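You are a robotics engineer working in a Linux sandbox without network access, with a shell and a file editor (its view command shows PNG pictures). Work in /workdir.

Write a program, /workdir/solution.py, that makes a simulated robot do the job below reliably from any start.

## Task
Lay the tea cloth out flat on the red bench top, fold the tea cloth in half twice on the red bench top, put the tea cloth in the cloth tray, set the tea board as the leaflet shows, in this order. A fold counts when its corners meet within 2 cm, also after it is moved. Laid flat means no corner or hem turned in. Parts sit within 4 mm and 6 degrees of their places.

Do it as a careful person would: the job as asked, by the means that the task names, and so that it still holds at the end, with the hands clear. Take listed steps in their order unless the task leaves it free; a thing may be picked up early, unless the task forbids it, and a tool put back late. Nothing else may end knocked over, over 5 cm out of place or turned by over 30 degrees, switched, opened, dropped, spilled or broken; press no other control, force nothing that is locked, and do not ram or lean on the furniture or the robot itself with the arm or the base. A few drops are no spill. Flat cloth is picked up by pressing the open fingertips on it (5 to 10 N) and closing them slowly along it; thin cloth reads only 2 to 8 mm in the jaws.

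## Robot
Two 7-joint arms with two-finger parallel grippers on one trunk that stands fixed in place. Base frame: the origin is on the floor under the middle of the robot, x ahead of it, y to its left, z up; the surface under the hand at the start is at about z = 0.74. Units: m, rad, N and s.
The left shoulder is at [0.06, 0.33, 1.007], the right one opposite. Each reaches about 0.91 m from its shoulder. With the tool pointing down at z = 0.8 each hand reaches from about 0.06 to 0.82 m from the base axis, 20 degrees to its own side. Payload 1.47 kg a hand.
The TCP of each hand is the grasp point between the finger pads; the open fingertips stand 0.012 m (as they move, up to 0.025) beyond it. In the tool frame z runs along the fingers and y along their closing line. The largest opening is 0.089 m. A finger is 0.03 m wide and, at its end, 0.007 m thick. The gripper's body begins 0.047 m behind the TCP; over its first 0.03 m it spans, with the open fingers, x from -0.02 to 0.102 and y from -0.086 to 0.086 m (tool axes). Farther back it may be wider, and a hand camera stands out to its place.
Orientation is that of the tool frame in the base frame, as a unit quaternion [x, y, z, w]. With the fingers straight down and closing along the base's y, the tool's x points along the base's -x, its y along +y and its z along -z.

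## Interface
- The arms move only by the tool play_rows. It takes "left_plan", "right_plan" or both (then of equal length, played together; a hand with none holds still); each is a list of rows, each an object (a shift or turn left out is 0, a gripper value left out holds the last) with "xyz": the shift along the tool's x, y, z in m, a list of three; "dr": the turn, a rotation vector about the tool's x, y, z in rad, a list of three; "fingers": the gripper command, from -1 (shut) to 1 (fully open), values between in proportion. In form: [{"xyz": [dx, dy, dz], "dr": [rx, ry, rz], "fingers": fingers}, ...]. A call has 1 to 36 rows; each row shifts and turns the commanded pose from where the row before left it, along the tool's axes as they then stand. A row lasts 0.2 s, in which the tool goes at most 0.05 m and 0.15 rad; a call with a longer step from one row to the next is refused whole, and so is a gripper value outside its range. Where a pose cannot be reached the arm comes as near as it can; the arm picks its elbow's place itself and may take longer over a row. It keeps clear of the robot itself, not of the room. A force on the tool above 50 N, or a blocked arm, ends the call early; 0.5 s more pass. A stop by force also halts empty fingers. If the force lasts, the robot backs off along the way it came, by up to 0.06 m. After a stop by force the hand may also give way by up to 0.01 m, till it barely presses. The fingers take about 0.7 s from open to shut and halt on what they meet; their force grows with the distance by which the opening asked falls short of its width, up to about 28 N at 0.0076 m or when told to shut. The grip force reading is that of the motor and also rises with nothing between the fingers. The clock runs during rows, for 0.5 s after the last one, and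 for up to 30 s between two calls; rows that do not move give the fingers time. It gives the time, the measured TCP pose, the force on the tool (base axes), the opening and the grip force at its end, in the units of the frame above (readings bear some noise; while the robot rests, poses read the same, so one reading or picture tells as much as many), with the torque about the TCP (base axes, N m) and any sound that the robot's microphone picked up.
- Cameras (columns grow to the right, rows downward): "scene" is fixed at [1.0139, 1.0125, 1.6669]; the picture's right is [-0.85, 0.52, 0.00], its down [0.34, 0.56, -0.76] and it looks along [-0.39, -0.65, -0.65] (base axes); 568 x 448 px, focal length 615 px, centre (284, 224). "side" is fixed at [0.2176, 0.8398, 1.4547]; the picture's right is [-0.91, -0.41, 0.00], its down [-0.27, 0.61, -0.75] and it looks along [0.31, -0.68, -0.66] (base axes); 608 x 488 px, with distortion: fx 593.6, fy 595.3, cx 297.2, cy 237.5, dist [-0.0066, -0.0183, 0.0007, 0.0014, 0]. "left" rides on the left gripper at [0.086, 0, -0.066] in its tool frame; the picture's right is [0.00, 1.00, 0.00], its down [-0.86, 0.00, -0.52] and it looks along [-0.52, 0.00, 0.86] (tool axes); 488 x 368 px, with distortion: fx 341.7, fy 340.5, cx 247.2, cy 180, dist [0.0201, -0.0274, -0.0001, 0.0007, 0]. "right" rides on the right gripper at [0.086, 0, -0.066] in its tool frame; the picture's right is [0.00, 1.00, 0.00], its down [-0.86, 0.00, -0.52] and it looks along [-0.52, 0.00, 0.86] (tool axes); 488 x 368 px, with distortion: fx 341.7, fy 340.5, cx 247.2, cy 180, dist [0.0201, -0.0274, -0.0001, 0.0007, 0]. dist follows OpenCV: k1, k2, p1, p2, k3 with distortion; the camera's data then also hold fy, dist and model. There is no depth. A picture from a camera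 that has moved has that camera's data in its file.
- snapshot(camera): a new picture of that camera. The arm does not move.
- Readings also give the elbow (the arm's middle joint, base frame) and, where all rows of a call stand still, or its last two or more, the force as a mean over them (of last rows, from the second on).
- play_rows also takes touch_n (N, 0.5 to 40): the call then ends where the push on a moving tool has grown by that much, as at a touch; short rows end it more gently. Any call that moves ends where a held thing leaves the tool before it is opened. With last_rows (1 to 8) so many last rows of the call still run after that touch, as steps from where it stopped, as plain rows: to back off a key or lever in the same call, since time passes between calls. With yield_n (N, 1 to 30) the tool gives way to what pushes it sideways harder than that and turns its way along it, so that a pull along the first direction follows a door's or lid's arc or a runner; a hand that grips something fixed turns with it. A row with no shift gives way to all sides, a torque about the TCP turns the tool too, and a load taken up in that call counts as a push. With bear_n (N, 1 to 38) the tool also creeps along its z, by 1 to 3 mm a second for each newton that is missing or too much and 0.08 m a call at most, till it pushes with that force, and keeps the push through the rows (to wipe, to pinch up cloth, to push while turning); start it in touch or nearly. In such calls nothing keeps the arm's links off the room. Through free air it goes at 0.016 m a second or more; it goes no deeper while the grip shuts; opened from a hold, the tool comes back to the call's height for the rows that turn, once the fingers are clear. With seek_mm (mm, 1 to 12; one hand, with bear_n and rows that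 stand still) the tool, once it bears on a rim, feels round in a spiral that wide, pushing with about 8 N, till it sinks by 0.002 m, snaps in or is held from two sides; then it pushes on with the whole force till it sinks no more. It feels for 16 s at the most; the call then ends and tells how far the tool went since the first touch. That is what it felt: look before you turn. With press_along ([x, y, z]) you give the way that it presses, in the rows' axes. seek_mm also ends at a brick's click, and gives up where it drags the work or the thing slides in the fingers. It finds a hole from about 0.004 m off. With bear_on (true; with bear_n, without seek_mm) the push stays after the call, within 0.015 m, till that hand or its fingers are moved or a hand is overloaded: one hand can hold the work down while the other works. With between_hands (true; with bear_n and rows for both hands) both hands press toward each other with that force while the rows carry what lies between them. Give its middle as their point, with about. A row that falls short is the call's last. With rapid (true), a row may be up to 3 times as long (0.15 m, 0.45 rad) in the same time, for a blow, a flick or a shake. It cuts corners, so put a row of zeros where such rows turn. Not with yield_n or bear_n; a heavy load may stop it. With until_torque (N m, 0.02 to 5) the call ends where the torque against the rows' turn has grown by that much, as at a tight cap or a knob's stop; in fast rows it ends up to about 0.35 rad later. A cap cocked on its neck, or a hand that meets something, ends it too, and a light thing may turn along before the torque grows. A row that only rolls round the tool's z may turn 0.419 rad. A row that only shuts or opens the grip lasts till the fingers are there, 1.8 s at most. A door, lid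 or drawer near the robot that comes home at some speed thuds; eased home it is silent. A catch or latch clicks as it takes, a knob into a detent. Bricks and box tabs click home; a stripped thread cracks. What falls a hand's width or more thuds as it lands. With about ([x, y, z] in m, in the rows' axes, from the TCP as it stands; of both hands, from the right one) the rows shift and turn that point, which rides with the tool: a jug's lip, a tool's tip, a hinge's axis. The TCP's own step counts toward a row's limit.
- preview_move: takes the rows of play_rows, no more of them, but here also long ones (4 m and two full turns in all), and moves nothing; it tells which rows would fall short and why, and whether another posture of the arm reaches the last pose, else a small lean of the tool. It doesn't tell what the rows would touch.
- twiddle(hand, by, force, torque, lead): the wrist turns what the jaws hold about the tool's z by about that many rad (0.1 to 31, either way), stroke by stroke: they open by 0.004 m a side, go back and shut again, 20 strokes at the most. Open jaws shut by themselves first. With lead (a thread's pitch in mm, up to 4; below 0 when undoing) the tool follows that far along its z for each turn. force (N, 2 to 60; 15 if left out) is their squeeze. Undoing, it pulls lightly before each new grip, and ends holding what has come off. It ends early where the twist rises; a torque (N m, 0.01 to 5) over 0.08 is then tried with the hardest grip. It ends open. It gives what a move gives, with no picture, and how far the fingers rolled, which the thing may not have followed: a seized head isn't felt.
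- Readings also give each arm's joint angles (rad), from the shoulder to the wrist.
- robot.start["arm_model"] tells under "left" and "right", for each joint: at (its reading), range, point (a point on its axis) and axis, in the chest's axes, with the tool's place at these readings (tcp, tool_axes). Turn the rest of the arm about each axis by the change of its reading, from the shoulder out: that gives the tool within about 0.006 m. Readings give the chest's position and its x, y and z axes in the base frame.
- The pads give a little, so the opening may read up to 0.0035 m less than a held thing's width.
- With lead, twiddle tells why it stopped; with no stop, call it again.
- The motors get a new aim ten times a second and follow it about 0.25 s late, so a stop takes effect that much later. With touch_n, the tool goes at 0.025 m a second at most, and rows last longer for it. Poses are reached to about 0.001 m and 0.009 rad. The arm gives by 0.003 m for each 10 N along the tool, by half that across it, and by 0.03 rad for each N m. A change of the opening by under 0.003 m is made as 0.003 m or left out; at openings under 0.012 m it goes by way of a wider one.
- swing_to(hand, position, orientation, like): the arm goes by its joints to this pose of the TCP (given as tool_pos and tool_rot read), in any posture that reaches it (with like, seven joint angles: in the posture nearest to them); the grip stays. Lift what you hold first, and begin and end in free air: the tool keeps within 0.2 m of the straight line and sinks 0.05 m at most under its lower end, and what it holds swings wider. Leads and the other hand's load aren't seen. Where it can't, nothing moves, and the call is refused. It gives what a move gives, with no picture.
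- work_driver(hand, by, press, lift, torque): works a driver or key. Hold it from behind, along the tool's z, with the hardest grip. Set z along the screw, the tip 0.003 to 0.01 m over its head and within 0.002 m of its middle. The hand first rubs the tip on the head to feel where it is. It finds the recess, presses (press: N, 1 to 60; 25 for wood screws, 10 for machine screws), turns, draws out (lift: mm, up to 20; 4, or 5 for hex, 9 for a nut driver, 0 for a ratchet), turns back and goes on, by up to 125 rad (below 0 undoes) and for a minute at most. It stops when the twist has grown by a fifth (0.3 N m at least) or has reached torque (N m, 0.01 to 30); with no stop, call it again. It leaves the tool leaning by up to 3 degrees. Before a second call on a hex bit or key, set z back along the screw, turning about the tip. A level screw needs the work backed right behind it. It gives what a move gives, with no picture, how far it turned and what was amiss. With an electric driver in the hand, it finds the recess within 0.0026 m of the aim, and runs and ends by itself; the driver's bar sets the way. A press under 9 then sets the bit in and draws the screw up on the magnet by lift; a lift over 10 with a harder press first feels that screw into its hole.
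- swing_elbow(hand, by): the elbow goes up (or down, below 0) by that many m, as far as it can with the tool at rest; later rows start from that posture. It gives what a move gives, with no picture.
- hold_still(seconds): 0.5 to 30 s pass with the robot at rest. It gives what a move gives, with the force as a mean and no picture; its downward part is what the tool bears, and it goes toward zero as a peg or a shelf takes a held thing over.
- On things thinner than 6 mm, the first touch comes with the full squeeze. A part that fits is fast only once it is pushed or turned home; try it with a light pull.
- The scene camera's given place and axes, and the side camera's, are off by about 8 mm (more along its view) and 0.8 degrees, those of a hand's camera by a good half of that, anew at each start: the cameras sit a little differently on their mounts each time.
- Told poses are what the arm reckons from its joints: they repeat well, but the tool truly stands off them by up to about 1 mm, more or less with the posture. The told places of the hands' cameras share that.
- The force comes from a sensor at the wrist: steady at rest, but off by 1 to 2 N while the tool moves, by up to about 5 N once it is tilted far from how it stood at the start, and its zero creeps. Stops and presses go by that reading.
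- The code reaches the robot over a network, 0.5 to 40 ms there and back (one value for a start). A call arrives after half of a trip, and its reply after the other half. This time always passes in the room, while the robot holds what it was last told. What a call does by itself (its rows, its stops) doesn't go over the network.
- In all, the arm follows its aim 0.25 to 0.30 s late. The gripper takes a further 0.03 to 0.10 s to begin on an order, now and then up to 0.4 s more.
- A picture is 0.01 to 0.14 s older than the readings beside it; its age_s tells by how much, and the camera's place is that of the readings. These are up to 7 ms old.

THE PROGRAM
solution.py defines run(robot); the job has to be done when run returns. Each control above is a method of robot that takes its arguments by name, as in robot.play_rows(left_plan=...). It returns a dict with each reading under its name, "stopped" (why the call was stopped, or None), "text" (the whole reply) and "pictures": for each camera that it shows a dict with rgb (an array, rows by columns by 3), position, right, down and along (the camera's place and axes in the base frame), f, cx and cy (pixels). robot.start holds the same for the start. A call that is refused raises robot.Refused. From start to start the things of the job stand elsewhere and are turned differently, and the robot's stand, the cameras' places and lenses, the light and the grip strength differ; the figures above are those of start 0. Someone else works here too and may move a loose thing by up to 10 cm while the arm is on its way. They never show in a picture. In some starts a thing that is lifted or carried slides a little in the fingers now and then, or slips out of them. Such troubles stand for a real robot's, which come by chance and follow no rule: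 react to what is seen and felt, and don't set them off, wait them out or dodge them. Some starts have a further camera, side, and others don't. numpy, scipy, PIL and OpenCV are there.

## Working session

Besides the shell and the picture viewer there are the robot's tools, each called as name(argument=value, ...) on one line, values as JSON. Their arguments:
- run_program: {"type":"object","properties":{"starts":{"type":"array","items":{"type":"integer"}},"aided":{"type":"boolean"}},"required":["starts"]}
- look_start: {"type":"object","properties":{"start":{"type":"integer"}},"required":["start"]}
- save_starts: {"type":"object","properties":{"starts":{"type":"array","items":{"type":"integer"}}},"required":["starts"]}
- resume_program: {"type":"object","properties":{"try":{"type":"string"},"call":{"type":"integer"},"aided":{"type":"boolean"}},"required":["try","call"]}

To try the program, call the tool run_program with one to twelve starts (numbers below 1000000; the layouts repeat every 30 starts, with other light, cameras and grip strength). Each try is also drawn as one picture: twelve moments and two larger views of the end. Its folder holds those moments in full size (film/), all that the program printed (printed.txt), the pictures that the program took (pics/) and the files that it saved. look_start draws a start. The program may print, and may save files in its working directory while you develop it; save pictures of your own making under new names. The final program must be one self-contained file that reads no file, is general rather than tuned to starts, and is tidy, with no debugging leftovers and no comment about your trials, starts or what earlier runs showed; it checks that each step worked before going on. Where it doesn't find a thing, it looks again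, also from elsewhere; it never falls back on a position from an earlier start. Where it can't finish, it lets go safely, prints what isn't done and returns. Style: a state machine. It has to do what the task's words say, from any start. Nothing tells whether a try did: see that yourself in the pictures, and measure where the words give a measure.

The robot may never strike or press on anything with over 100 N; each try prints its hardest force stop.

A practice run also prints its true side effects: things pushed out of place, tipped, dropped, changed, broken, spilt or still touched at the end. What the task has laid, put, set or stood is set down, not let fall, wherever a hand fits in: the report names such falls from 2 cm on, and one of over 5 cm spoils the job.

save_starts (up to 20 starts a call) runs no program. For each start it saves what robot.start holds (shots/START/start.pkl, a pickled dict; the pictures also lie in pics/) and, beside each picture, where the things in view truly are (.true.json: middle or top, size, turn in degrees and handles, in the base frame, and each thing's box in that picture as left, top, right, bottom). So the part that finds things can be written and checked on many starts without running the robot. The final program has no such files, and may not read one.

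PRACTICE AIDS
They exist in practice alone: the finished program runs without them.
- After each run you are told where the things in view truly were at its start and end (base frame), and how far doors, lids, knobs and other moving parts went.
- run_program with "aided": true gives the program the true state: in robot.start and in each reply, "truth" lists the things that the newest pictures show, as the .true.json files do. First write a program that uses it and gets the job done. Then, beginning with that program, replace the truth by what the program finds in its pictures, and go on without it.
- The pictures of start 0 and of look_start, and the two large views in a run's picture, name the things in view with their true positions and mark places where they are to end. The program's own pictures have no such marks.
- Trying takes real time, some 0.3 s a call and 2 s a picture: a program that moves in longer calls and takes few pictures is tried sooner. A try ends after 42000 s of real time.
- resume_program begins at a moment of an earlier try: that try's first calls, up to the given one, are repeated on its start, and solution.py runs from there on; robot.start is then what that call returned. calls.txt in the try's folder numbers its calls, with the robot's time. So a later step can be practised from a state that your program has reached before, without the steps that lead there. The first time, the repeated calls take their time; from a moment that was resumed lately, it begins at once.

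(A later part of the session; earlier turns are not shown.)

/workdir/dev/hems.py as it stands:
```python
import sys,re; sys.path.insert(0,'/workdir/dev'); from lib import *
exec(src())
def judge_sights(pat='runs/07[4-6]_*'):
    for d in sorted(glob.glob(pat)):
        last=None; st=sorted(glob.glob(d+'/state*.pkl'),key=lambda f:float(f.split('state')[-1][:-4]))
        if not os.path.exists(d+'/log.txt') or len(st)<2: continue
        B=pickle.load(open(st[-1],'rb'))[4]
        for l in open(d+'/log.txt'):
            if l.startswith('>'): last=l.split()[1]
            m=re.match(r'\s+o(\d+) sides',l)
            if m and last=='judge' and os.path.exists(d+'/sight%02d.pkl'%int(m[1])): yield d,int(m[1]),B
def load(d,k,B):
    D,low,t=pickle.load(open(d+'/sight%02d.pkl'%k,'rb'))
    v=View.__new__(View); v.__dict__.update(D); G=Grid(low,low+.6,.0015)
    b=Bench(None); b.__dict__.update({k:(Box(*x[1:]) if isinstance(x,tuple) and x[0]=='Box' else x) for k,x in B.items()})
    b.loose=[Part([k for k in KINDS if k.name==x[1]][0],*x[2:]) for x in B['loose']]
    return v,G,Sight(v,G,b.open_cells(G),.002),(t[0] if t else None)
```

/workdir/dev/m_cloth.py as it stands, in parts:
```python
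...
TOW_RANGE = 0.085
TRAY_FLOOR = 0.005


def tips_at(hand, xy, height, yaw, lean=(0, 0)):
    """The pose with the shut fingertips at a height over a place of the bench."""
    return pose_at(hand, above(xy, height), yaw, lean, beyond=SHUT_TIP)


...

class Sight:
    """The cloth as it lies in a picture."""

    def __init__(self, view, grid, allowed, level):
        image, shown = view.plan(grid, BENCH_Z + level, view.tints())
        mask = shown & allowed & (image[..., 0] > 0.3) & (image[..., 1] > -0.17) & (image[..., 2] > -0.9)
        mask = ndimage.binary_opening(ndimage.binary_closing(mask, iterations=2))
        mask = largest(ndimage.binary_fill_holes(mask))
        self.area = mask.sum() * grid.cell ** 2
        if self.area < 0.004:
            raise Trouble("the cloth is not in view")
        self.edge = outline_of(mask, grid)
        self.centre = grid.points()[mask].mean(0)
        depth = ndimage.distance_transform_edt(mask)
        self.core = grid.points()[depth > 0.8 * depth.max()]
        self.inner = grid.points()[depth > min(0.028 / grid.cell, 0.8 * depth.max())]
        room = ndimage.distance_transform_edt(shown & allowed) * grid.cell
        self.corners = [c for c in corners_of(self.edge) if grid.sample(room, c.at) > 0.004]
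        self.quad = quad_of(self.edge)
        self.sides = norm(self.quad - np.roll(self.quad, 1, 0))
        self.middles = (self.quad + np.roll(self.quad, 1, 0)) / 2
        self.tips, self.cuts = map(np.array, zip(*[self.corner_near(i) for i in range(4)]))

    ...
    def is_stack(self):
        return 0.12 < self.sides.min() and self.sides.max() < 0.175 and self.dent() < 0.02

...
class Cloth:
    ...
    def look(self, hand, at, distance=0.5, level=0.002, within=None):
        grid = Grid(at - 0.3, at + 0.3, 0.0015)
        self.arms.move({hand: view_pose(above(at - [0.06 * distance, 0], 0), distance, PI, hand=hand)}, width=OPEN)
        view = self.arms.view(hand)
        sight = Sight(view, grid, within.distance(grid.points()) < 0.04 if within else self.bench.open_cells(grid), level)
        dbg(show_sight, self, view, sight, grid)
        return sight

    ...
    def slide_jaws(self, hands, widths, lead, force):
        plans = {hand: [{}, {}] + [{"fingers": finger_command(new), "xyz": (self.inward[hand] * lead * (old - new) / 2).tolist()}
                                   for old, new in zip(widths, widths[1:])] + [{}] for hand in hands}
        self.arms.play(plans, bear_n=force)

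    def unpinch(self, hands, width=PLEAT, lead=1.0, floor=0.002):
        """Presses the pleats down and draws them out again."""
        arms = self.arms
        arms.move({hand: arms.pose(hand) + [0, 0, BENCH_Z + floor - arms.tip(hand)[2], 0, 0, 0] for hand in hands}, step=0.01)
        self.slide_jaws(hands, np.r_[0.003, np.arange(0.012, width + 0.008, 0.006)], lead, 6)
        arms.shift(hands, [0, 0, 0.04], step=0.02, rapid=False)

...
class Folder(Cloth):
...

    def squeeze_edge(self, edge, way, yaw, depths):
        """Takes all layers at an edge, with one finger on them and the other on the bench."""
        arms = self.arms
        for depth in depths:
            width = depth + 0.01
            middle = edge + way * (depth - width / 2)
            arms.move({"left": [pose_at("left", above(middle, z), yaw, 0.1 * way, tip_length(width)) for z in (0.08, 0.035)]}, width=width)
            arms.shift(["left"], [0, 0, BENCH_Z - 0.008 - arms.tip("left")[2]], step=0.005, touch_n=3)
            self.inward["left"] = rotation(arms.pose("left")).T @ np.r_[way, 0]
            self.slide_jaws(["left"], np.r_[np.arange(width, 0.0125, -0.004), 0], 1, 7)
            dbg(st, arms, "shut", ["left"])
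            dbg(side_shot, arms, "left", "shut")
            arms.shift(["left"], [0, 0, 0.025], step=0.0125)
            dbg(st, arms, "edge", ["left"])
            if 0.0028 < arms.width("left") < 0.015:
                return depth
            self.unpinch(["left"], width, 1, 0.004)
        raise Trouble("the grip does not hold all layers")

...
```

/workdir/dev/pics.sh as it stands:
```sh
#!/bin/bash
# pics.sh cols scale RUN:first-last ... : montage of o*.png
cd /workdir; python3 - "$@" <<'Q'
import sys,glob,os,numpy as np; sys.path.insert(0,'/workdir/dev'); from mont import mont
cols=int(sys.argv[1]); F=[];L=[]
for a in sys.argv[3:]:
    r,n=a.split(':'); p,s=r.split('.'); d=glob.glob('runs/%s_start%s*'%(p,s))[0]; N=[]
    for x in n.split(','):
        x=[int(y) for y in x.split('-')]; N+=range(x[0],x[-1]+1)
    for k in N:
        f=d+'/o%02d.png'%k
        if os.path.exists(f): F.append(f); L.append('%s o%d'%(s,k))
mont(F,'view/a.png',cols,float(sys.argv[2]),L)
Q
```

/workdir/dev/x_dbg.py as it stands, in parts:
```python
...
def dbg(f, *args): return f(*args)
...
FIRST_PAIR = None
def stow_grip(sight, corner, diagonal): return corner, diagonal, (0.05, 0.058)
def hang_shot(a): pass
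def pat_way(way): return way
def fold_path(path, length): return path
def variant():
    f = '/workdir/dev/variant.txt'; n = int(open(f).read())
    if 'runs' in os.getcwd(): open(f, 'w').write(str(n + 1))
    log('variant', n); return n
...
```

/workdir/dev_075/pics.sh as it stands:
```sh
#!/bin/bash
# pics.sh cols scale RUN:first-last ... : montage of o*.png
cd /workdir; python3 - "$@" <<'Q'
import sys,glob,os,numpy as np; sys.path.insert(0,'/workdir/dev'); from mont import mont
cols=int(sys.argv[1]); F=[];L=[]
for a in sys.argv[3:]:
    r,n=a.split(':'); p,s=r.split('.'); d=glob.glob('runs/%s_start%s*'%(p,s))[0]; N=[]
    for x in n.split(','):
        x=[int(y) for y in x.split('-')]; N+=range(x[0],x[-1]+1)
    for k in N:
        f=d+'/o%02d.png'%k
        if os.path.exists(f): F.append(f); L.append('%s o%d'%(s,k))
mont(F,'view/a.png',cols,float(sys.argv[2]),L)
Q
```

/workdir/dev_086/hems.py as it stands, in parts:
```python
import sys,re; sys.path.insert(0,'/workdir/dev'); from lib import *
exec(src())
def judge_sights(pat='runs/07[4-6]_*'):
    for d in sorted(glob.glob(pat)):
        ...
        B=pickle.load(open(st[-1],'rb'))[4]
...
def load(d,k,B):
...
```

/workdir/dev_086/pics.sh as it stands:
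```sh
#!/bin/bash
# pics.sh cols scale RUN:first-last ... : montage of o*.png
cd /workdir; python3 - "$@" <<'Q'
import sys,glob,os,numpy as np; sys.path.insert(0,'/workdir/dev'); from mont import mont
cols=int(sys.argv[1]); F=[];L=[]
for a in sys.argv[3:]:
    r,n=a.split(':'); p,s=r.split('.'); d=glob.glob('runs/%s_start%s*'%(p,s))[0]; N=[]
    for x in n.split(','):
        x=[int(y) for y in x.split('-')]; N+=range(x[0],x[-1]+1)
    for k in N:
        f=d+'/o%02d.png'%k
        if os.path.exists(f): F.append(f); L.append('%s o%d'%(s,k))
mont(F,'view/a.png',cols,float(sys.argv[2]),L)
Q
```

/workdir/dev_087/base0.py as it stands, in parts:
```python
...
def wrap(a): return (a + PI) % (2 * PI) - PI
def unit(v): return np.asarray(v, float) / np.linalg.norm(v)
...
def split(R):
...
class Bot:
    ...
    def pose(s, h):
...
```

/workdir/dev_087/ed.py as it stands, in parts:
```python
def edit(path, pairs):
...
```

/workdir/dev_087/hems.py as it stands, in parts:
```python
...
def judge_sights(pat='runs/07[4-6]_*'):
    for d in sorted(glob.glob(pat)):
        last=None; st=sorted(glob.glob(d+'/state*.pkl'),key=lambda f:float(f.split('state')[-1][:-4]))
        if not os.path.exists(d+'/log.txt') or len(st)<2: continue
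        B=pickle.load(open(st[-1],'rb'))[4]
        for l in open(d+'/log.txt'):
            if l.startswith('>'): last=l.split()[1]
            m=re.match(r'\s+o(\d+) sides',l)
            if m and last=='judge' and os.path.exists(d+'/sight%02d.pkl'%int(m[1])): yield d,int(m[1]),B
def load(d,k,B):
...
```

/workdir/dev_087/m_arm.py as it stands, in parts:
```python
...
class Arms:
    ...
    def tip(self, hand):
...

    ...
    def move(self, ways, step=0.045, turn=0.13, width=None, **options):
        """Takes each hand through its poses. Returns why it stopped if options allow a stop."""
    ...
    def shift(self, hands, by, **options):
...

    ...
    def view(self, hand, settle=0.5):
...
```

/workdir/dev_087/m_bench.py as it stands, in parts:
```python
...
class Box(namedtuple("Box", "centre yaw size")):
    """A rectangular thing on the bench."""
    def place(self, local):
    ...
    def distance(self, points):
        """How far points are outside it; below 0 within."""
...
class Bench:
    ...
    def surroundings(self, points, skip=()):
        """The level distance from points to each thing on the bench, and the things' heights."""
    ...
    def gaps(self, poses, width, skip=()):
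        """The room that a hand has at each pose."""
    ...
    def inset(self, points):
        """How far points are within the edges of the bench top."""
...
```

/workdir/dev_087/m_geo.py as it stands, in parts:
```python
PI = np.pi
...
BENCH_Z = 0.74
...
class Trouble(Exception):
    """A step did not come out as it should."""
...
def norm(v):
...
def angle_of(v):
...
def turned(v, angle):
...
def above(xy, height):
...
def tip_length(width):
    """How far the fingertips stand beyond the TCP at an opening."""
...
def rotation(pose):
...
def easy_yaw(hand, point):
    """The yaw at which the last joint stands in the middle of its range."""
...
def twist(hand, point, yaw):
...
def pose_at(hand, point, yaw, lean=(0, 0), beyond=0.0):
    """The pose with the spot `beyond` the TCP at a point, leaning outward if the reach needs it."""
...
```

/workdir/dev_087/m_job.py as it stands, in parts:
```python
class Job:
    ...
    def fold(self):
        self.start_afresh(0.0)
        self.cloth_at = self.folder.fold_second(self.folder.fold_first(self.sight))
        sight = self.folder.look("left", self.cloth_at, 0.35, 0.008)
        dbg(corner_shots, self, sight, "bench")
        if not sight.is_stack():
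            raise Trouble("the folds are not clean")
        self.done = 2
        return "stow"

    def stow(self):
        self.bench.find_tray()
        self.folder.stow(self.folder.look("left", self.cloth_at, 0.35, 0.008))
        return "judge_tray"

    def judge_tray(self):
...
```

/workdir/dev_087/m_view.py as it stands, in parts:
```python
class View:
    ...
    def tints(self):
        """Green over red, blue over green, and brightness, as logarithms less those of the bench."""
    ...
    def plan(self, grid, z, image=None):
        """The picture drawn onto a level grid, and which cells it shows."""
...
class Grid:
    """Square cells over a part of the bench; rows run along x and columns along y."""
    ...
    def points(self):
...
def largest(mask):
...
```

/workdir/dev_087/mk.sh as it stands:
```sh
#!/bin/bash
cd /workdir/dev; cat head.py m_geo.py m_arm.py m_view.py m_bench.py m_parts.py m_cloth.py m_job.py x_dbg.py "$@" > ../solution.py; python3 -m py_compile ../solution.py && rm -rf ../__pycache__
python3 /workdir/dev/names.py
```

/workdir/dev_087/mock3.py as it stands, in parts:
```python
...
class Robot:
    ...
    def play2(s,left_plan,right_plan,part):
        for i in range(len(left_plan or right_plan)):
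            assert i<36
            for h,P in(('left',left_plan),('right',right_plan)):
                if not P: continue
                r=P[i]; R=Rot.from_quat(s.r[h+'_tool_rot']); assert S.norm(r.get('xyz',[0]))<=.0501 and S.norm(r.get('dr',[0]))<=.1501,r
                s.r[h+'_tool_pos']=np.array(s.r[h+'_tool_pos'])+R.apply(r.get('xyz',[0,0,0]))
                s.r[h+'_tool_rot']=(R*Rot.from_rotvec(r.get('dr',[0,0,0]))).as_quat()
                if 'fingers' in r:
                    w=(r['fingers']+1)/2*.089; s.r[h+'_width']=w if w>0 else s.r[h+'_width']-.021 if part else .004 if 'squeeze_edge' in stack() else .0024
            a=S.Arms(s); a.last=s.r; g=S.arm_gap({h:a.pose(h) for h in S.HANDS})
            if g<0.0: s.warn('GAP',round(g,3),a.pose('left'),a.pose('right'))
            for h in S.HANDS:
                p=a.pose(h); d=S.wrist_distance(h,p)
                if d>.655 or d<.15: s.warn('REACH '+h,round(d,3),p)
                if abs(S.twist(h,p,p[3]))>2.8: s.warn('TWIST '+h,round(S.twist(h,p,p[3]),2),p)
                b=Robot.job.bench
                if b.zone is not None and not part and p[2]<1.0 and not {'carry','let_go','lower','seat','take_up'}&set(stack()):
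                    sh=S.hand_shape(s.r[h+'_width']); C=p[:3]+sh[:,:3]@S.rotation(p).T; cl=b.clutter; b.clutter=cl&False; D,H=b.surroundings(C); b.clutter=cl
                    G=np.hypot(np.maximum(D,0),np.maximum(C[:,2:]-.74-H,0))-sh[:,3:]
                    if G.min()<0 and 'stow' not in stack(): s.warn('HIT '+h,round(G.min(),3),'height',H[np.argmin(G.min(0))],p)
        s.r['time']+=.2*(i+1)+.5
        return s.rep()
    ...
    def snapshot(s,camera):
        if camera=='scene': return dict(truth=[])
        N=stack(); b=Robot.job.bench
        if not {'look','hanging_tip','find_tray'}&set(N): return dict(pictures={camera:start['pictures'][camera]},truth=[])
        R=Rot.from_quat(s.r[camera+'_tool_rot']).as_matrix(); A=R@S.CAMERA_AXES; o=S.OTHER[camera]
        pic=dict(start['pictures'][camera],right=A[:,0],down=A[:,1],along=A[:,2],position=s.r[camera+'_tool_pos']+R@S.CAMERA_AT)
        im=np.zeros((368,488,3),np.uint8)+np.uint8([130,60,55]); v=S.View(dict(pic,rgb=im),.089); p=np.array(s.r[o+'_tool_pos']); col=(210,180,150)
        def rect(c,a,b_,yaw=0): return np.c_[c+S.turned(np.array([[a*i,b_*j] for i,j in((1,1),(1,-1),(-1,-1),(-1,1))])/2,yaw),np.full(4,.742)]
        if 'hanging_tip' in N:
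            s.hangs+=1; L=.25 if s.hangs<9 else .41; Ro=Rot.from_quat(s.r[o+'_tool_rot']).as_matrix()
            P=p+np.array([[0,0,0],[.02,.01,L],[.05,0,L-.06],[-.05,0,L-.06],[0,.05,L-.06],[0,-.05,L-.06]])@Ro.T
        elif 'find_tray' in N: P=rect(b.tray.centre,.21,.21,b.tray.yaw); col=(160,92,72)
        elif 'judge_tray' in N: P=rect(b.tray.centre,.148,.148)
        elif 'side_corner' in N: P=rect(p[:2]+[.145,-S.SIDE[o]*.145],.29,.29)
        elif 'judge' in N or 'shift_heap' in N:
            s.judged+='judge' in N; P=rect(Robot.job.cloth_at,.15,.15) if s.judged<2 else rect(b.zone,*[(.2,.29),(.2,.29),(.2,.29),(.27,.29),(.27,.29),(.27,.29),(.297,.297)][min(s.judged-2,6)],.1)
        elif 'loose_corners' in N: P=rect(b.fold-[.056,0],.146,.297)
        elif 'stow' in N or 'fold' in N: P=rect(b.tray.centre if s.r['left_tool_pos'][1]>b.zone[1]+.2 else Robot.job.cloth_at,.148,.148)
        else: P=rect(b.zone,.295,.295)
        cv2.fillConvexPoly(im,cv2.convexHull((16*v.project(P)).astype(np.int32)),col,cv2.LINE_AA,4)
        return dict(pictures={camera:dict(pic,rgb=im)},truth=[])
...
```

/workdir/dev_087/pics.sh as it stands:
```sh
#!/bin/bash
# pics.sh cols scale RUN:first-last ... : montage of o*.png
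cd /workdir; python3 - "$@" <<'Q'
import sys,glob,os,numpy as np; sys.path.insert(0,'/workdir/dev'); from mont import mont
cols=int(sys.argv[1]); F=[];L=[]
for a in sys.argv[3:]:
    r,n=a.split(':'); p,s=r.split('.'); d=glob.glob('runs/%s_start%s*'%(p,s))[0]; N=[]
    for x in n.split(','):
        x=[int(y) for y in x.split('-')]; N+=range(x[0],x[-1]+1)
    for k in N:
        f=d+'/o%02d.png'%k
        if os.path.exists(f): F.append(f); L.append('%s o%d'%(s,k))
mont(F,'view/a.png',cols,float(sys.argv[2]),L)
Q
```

View /workdir/view/a.png

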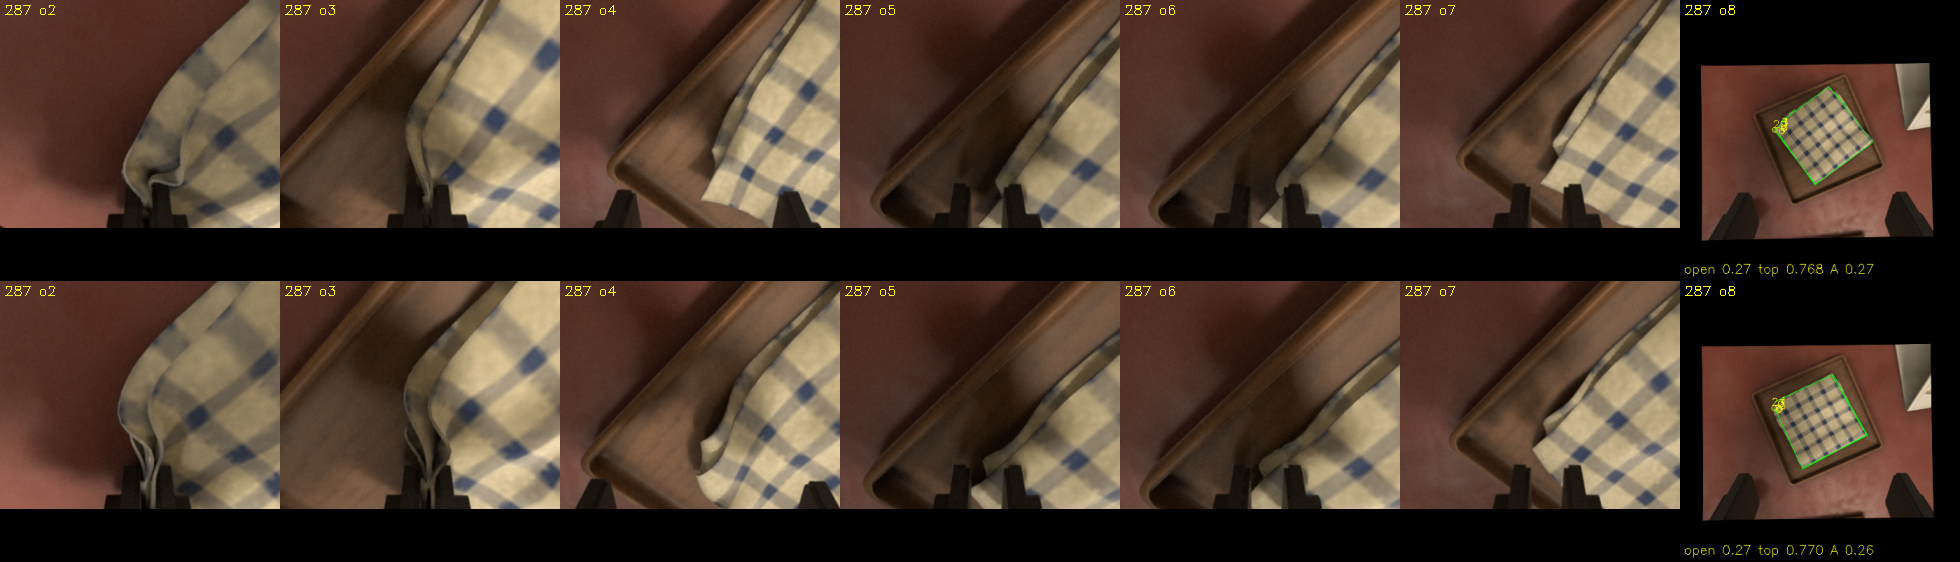

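```bash
cd /workdir/dev
cat > /tmp/e.py <<'Q'
from ed import edit
edit('m_cloth.py',[(('    def squeeze_edge(self',None),'''    def squeeze_corner(self, corner, way, yaw, depth):
        """Takes the loose corners, with one finger on the layers and the other on the bench, and raises them.
        Returns whether no layer stays behind; otherwise it lays them back."""
        arms, width = self.arms, depth + 0.01
        arms.move({"left": [pose_at("left", above(corner + way * (depth - width / 2), z), yaw, 0.08 * way, tip_length(width))
                            for z in (0.08, 0.035)]}, width=width)
        arms.shift(["left"], [0, 0, BENCH_Z - 0.008 - arms.tip("left")[2]], step=0.005, touch_n=3)
        self.inward["left"] = rotation(arms.pose("left")).T @ np.r_[way, 0]
        self.slide_jaws(["left"], np.r_[np.arange(width, 0.0125, -0.005), 0], 1, 7)
        dbg(st, arms, "shut", ["left"])
        dbg(side_shot, arms, "left", "shut")
        held = arms.tip("left")[:2]
        arms.move({"left": [tips_at("left", held + far * way, high, yaw) for far, high in ((0, 0.025), (0.025, 0.07))]}, step=0.0125)
        grid = Grid(held - 0.1, held + 0.1, 0.002)
        behind = (Box(held - 0.03 * way, angle_of(way), np.array([0.07, 0.07])).distance(grid.points()) < 0) & (self.bench.inset(grid.points()) > 0.006)
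        left_over = (cloth_cells(arms.view("left"), grid, 0.002) & behind).sum() * grid.cell ** 2
        dbg(st, arms, "raised %.1f cm2" % (left_over * 1e4), ["left"])
        dbg(side_shot, arms, "left", "raised")
        if left_over < 1.5e-4 and 0.0028 < arms.width("left") < 0.015:
            return True
        arms.move({"left": tips_at("left", held - 0.01 * way, 0.025, yaw, 0.08 * way)}, step=0.0125)
        self.unpinch(["left"], width, 1, 0.004)
        return False

    def stow(self, sight, depth):
        """Takes the folded cloth by its loose corners and lays it into the tray, with its middle trailing.
        Returns whether it got hold of all layers."""
        arms, bench, tray = self.arms, self.bench, self.bench.tray
        centre, corner = sight.quad.mean(0), sight.quad[np.argmax(sight.quad @ [-1, 1])]
        way = unit(centre - corner)
        held, length = corner + (depth - 0.007) * way, 2 * norm(centre - corner) - depth

        def effort(option):
            yaw, turn = option
            trail = turned(way, turn)
            first = twist("left", centre, yaw)
            last = first + turn + easy_yaw("left", centre) - easy_yaw("left", tray.centre)
            poses = [tips_at("left", tray.centre + far * trail, high, yaw + turn, 0.08 * trail) for far, high in ((-0.06, 0.01), (0.15, 0.22))]
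            distances, heights = bench.surroundings(tray.centre + 0.15 * trail)
            return (0.2 * abs(turn) + 10 * max(abs(first) - 2.4, abs(last) - 2.4, 0)
                    + 10 * norm(poses[0][4:] - 0.08 * trail) + 3 * norm(poses[1][4:] - 0.08 * trail)
                    + 50 * max(0.09 - distances[heights > 0.1].min(), 0) + 100 * max(0.015 - bench.gaps(poses, 0.0)[1], 0))

        yaw, turn = min(((angle_of(way) + side * PI / 2, wrap(tray.yaw + (k + 0.5) * PI / 2 - angle_of(way)))
                         for side in (-1, 1) for k in range(4)), key=effort)
        arms.move({"left": tips_at("left", corner, 0.14, yaw)})
        if not self.squeeze_corner(corner, way, yaw, depth):
            return False
        goal, trail = tray.centre + turned(held - centre, turn), turned(way, turn)
        lean = tips_at("left", goal - 0.02 * trail, 0, yaw + turn, 0.08 * trail)[4:]
        dbg(log, "stow yaw %.2f turn %.2f length %.3f" % (yaw, turn, length), "lean", lean, "trail", trail)
        track = ((length + 0.055, length + 0.08), (length + 0.05, length + 0.022), (length + 0.01, length), (0.66 * length + 0.006, 0.77 * length),
                 (0.24 * length + 0.006, 0.4 * length), (0.06 * length, 0.028), (0, 0.014))
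        arms.move({"left": [tips_at("left", held + 0.08 * way, length + 0.08, yaw)]
                   + [tips_at("left", goal + far * trail, high, yaw + turn, lean) for far, high in track]}, step=0.025)
        dbg(st, arms, "in tray", ["left"])
        dbg(side_shot, arms, "left", "laid")
        self.unpinch(["left"], depth + 0.004, 1, 0.009)
        return True
'''),('TRAY_FLOOR = 0.005\n',''),
('''        image, shown = view.plan(grid, BENCH_Z + level, view.tints())
        mask = shown & allowed & (image[..., 0] > 0.3) & (image[..., 1] > -0.17) & (image[..., 2] > -0.9)
        mask = ndimage.binary_opening(ndimage.binary_closing(mask, iterations=2))
        mask = largest(ndimage.binary_fill_holes(mask))
''','''        image, shown = view.plan(grid, BENCH_Z + level)
        mask = largest(ndimage.binary_fill_holes(cloth_cells(view, grid, level) & allowed))
'''),
('''class Sight:
''','''def cloth_cells(view, grid, level):
    image, shown = view.plan(grid, BENCH_Z + level, view.tints())
    mask = shown & (image[..., 0] > 0.3) & (image[..., 1] > -0.17) & (image[..., 2] > -0.9)
    return ndimage.binary_opening(ndimage.binary_closing(mask, iterations=2))


class Sight:
''')])
edit('m_job.py',[('''        self.folder.stow(self.folder.look("left", self.cloth_at, 0.35, 0.008))
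        return "judge_tray"
''','''        sight = self.folder.look("left", self.cloth_at, 0.35, 0.008)
        self.cloth_at = sight.centre
        if not sight.is_stack():
            raise Trouble("the folds are not clean")
        return "judge_tray" if self.folder.stow(sight, dbg(stow_depth, (0.065, 0.075, 0.057)[(self.tries["stow"] - 1) % 3])) else "stow"
''')])
edit('x_dbg.py',[('def stow_grip(sight, corner, diagonal): return corner, diagonal, (0.05, 0.058)\n','def stow_depth(d): return d\n'),('def pat_way(way): return way\n',''),('def hang_shot(a): pass\n','')])
Q
PYTHONPATH=. python3 /tmp/e.py; cat > e33.py <<'Q'
STOP_AT, RESUME, CAP, CORNER_SHOTS, RESUMED_STOP = (), {}, 1150, False, ('survey', 'take_up', 'judge')
def stow_depth(d): return (0.077, 0.065, 0.058)[variant() % 3]
Q
echo 0 > variant.txt; ./mk.sh e33.py; sed -i "s/'squeeze_edge'/'squeeze_corner'/; s/if not {'look','hanging_tip','find_tray'}&set(N)/if 'squeeze_corner' in N: return dict(pictures={camera:dict(start['pictures'][camera],rgb=np.zeros((368,488,3),np.uint8)+np.uint8([130,60,55]))},truth=[])\n        &/" mock3.py; cd ..; python3 dev/mock3.py -q 107 | cut -c1-200
```

```text
clock 03:01:42
== 107
zone [.525 .   ] near .325 far .76 parts 8
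stow yaw -2.36 turn -1.17 length .131 lean [-.01  -.072] trail [-.375 -.927]
107 calls 551 time 910 cpu 15 Counter({'set_board': 15, 'judge': 8, 'clear': 5, 'tow': 3, 'smooth': 2, 'wake': 1, 'slide_heap': 1, 'lay_anew': 1, 'fold': 1, 'stow': 1, 'judge_tray': 1, 'survey': 1})
```

resume_program(try="087_start287", call=280, aided=true)

```text
start 287: the program ran to its end; ended at 586 s after 28 calls; force stops 0; side effects: none; picture: runs/093_start287/film.png
truly, at the start (base frame, m): tea cloth middle [0.639, -0.038, 0.757], its own corners [[0.628, 0.06, 0.744], [0.582, -0.018, 0.741], [0.562, -0.111, 0.741], [0.726, -0.059, 0.742]], 25% lying open; red bench top top [0.725, 0.03, 0.74], turned -90.0 degrees; tray top [0.741, 0.363, 0.745], turned -68.0 degrees; tea board middle [0.452, 0.388, 0.751], turned -84.0 degrees; brewing pot middle [0.426, -0.268, 0.771], turned -46.0 degrees; leaf caddy middle [0.632, -0.284, 0.772], turned -25.0 degrees; tasting cup middle [0.408, 0.042, 0.759], turned -174.0 degrees; tasting cup middle [0.751, -0.375, 0.759], turned 174.0 degrees; tasting cup middle [0.415, -0.125, 0.759], turned 65.0 degrees; tasting cup middle [0.552, -0.166, 0.759], turned 52.0 degrees; tea strainer middle [0.56, -0.495, 0.762], turned -150.0 degrees; pot lid middle [0.383, -0.402, 0.755], turned -79.0 degrees
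truly, at the end (base frame, m): tea cloth middle [0.738, 0.36, 0.751], its own corners [[0.755, 0.441, 0.755], [0.76, 0.437, 0.746], [0.758, 0.443, 0.757], [0.755, 0.423, 0.746]], 26% lying open; red bench top top [0.725, 0.03, 0.74], turned -90.0 degrees; tray top [0.741, 0.367, 0.745], turned -67.0 degrees; tea board middle [0.452, 0.388, 0.751], turned -84.0 degrees; brewing pot middle [0.478, -0.38, 0.771], turned -62.0 degrees; leaf caddy middle [0.632, -0.284, 0.772], turned -25.0 degrees; tasting cup middle [0.58, 0.52, 0.759], turned -115.0 degrees; tasting cup middle [0.751, -0.375, 0.759], turned 174.0 degrees; tasting cup middle [0.4, 0.58, 0.759], turned 152.0 degrees; tasting cup middle [0.579, -0.36, 0.759], turned 8.0 degrees; tea strainer middle [0.56, -0.495, 0.762], turned -150.0 degrees; pot lid middle [0.383, -0.402, 0.755], turned -79.0 degrees
```

resume_program(try="087_start287", call=280, aided=true)

```text
start 287: the program ran to its end; ended at 621 s after 53 calls; force stops 0; side effects: none; picture: runs/094_start287/film.png
truly, at the start (base frame, m): tea cloth middle [0.639, -0.038, 0.757], its own corners [[0.628, 0.06, 0.744], [0.582, -0.018, 0.741], [0.562, -0.111, 0.741], [0.726, -0.059, 0.742]], 25% lying open; red bench top top [0.725, 0.03, 0.74], turned -90.0 degrees; tray top [0.741, 0.363, 0.745], turned -68.0 degrees; tea board middle [0.452, 0.388, 0.751], turned -84.0 degrees; brewing pot middle [0.426, -0.268, 0.771], turned -46.0 degrees; leaf caddy middle [0.632, -0.284, 0.772], turned -25.0 degrees; tasting cup middle [0.408, 0.042, 0.759], turned -174.0 degrees; tasting cup middle [0.751, -0.375, 0.759], turned 174.0 degrees; tasting cup middle [0.415, -0.125, 0.759], turned 65.0 degrees; tasting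 cup middle [0.552, -0.166, 0.759], turned 52.0 degrees; tea strainer middle [0.56, -0.495, 0.762], turned -150.0 degrees; pot lid middle [0.383, -0.402, 0.755], turned -79.0 degrees
truly, at the end (base frame, m): tea cloth middle [0.358, 0.137, 0.741], its own corners [[0.312, 0.189, 0.716], [0.309, 0.199, 0.717], [0.297, 0.193, 0.72], [0.329, 0.186, 0.702]], 24% lying open; red bench top top [0.725, 0.03, 0.74], turned -90.0 degrees; tray top [0.741, 0.363, 0.745], turned -68.0 degrees; tea board middle [0.452, 0.388, 0.751], turned -84.0 degrees; brewing pot middle [0.478, -0.38, 0.771], turned -62.0 degrees; leaf caddy middle [0.632, -0.284, 0.772], turned -25.0 degrees; tasting cup middle [0.58, 0.52, 0.759], turned -115.0 degrees; tasting cup middle [0.751, -0.375, 0.759], turned 174.0 degrees; tasting cup middle [0.4, 0.58, 0.759], turned 152.0 degrees; tasting cup middle [0.579, -0.36, 0.759], turned 8.0 degrees; tea strainer middle [0.56, -0.495, 0.762], turned -150.0 degrees; pot lid middle [0.383, -0.402, 0.755], turned -79.0 degrees
stow: the folds are not clean
```

```bash
cd /workdir; for r in 093 094; do cut -c1-170 runs/${r}_start287/log.txt | tail -n +6; done; dev/pics.sh 4 0.9 093.287:2-5 094.287:2-5
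```

```text
variant 0
   shut | l [.404 .098 .743] w0.0054 
shut max2d 9 max3d 15 [[-2 -3 12] [4 4 3] [-3 -2 15] [1 0 2]] top .774
   raised .0 cm2 | l [.421 .082 .808] w0.0054 
raised max2d 8 max3d 14 [[-1 -3 76] [3 4 68] [-2 -2 80] [0 1 67]] top .838
stow yaw -2.31 turn -1.21 length .134 lean [-.01  -.072] trail [-.375 -.927]
   in tray | l [.753 .399 .755] w0.0051 
laid max2d 9 max3d 14 [[-4 1 23] [5 -2 14] [-2 1 26] [0 0 13]] top .785
> judge_tray call 304 t 581.1 wall 170
  o5 sides [145 156 155 138] area .255 cuts [4 3 3 5] dent 5 true (0.26 array([20 11 13 23]) array([ 4 15]))
      max2d 20 max3d 23 [[-2 5 15] [3 1 6] [1 7 17] [-2 -13 6]] top .77
> survey call 308 t 586.4 wall 174
variant 1
   shut | l [.396 .107 .743] w0.0105 
shut max2d 9 max3d 14 [[-2 -2 8] [4 4 3] [-3 -1 14] [0 0 2]] top .769
   raised 20.1 cm2 | l [.414 .091 .808] w0.0105 
raised max2d 52 max3d 91 [[8 -12 71] [15 -3 68] [7 -11 80] [-30 24 5]] top .833
> stow call 302 t 575.1 wall 101
  o4 sides [134 144 142 149] area .237 cuts [4 1 2 1] dent 4 true (0.26 array([14 12 16 19]) array([ 7 19]))
      max2d 18 max3d 19 [[1 -4 4] [9 6 3] [1 -7 10] [-10 5 -2]] top .763
variant 2
   shut | l [.367 .133 .744] w0.0048 
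shut max2d 27 max3d 28 [[6 -3 6] [10 2 4] [-1 -8 16] [-16 10 1]] top .774
   raised 24.2 cm2 | l [.384 .115 .808] w0.0048 
raised max2d 69 max3d 104 [[14 -11 71] [18 -6 69] [7 -16 81] [-39 32 1]] top .839
> stow call 324 t 608.4 wall 211
  o7 sides [ 98 142 114 152] area .184 cuts [4 2 2 0] dent 7 true (0.24 array([22 10 14 37]) array([16 28]))
      max2d 33 max3d 37 [[0 -3 -24] [-3 7 -23] [-15 1 -20] [17 -6 -38]] top .76
TROUBLE the folds are not clean [.341 .1   .992] [ .49  -.551  1.079] call 330
> survey call 333 t 621.4 wall 225
```

View /workdir/view/a.png

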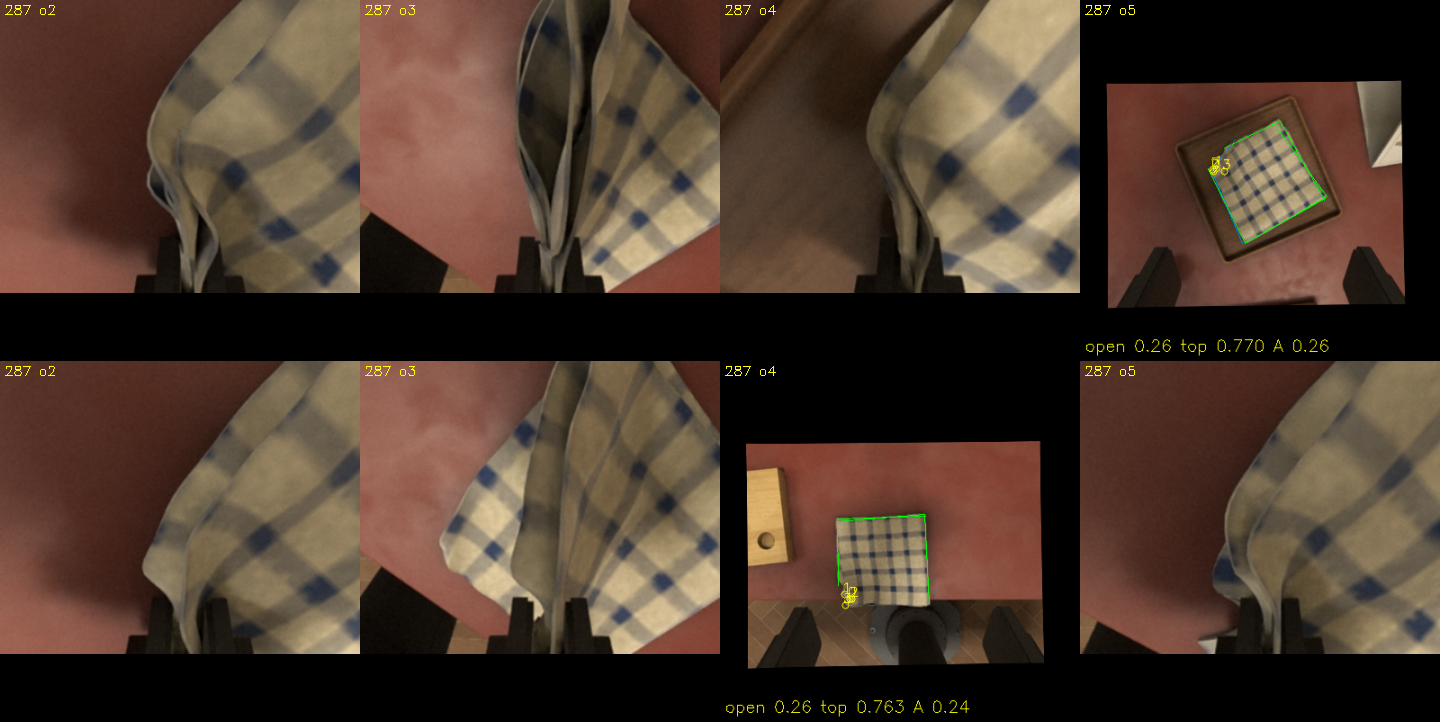

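```bash
cd /workdir; cat > /tmp/lay2.py <<'Q'
import sys; sys.path.insert(0,'/workdir/dev')
from hems import *
seen={}
for d in sorted(glob.glob('runs/07[4-9]_*')+glob.glob('runs/08[0-7]_*')):
    st=sorted(glob.glob(d+'/state*.pkl'),key=lambda f:float(f.split('state')[-1][:-4]))
    for f in st:
        S=pickle.load(open(f,'rb'))
        if S[0]=='judge': seen[int(d.split('start')[-1])%30]=(d,S[4]); break
ims=[]
for k in sorted(seen):
    d,B=seen[k]; im=np.full((200,380,3),255,np.uint8)
    px=lambda p:(int((0.95-p[1])*240),int((0.95-p[0])*240))
    cv2.rectangle(im,px((B['near'],B['ends'][0])),px((.95,B['ends'][1])),(200,200,255),-1)
    for n,c in (('board',(0,180,220)),('tray',(30,60,120)),('leaflet',(150,150,150))):
        b=Box(*B[n][1:]); P=[px(b.place(np.array(s)*b.size[:2]/2)) for s in((1,1),(1,-1),(-1,-1),(-1,1))]; cv2.fillPoly(im,[np.array(P)],c)
    for p in B['loose']: cv2.circle(im,px(p[2]),6,(0,140,0),-1)
    f=B['fold']; cv2.rectangle(im,px(f+[-.13,0]),px(f+[.02,.15]),(255,0,0),1); cv2.putText(im,'%d %s'%(k,d[-3:]),(2,195),0,.45,(0,0,0),1)
    cv2.circle(im,px((.06,.33)),int(.72*240),(0,0,0),1)
    ims.append(im)
while len(ims)%5: ims.append(ims[0]*0)
cv2.imwrite('view/a.png',np.vstack([np.hstack(ims[i:i+5]) for i in range(0,len(ims),5)])); print(len(seen))
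Q
python3 /tmp/lay2.py
```

```text
26
```

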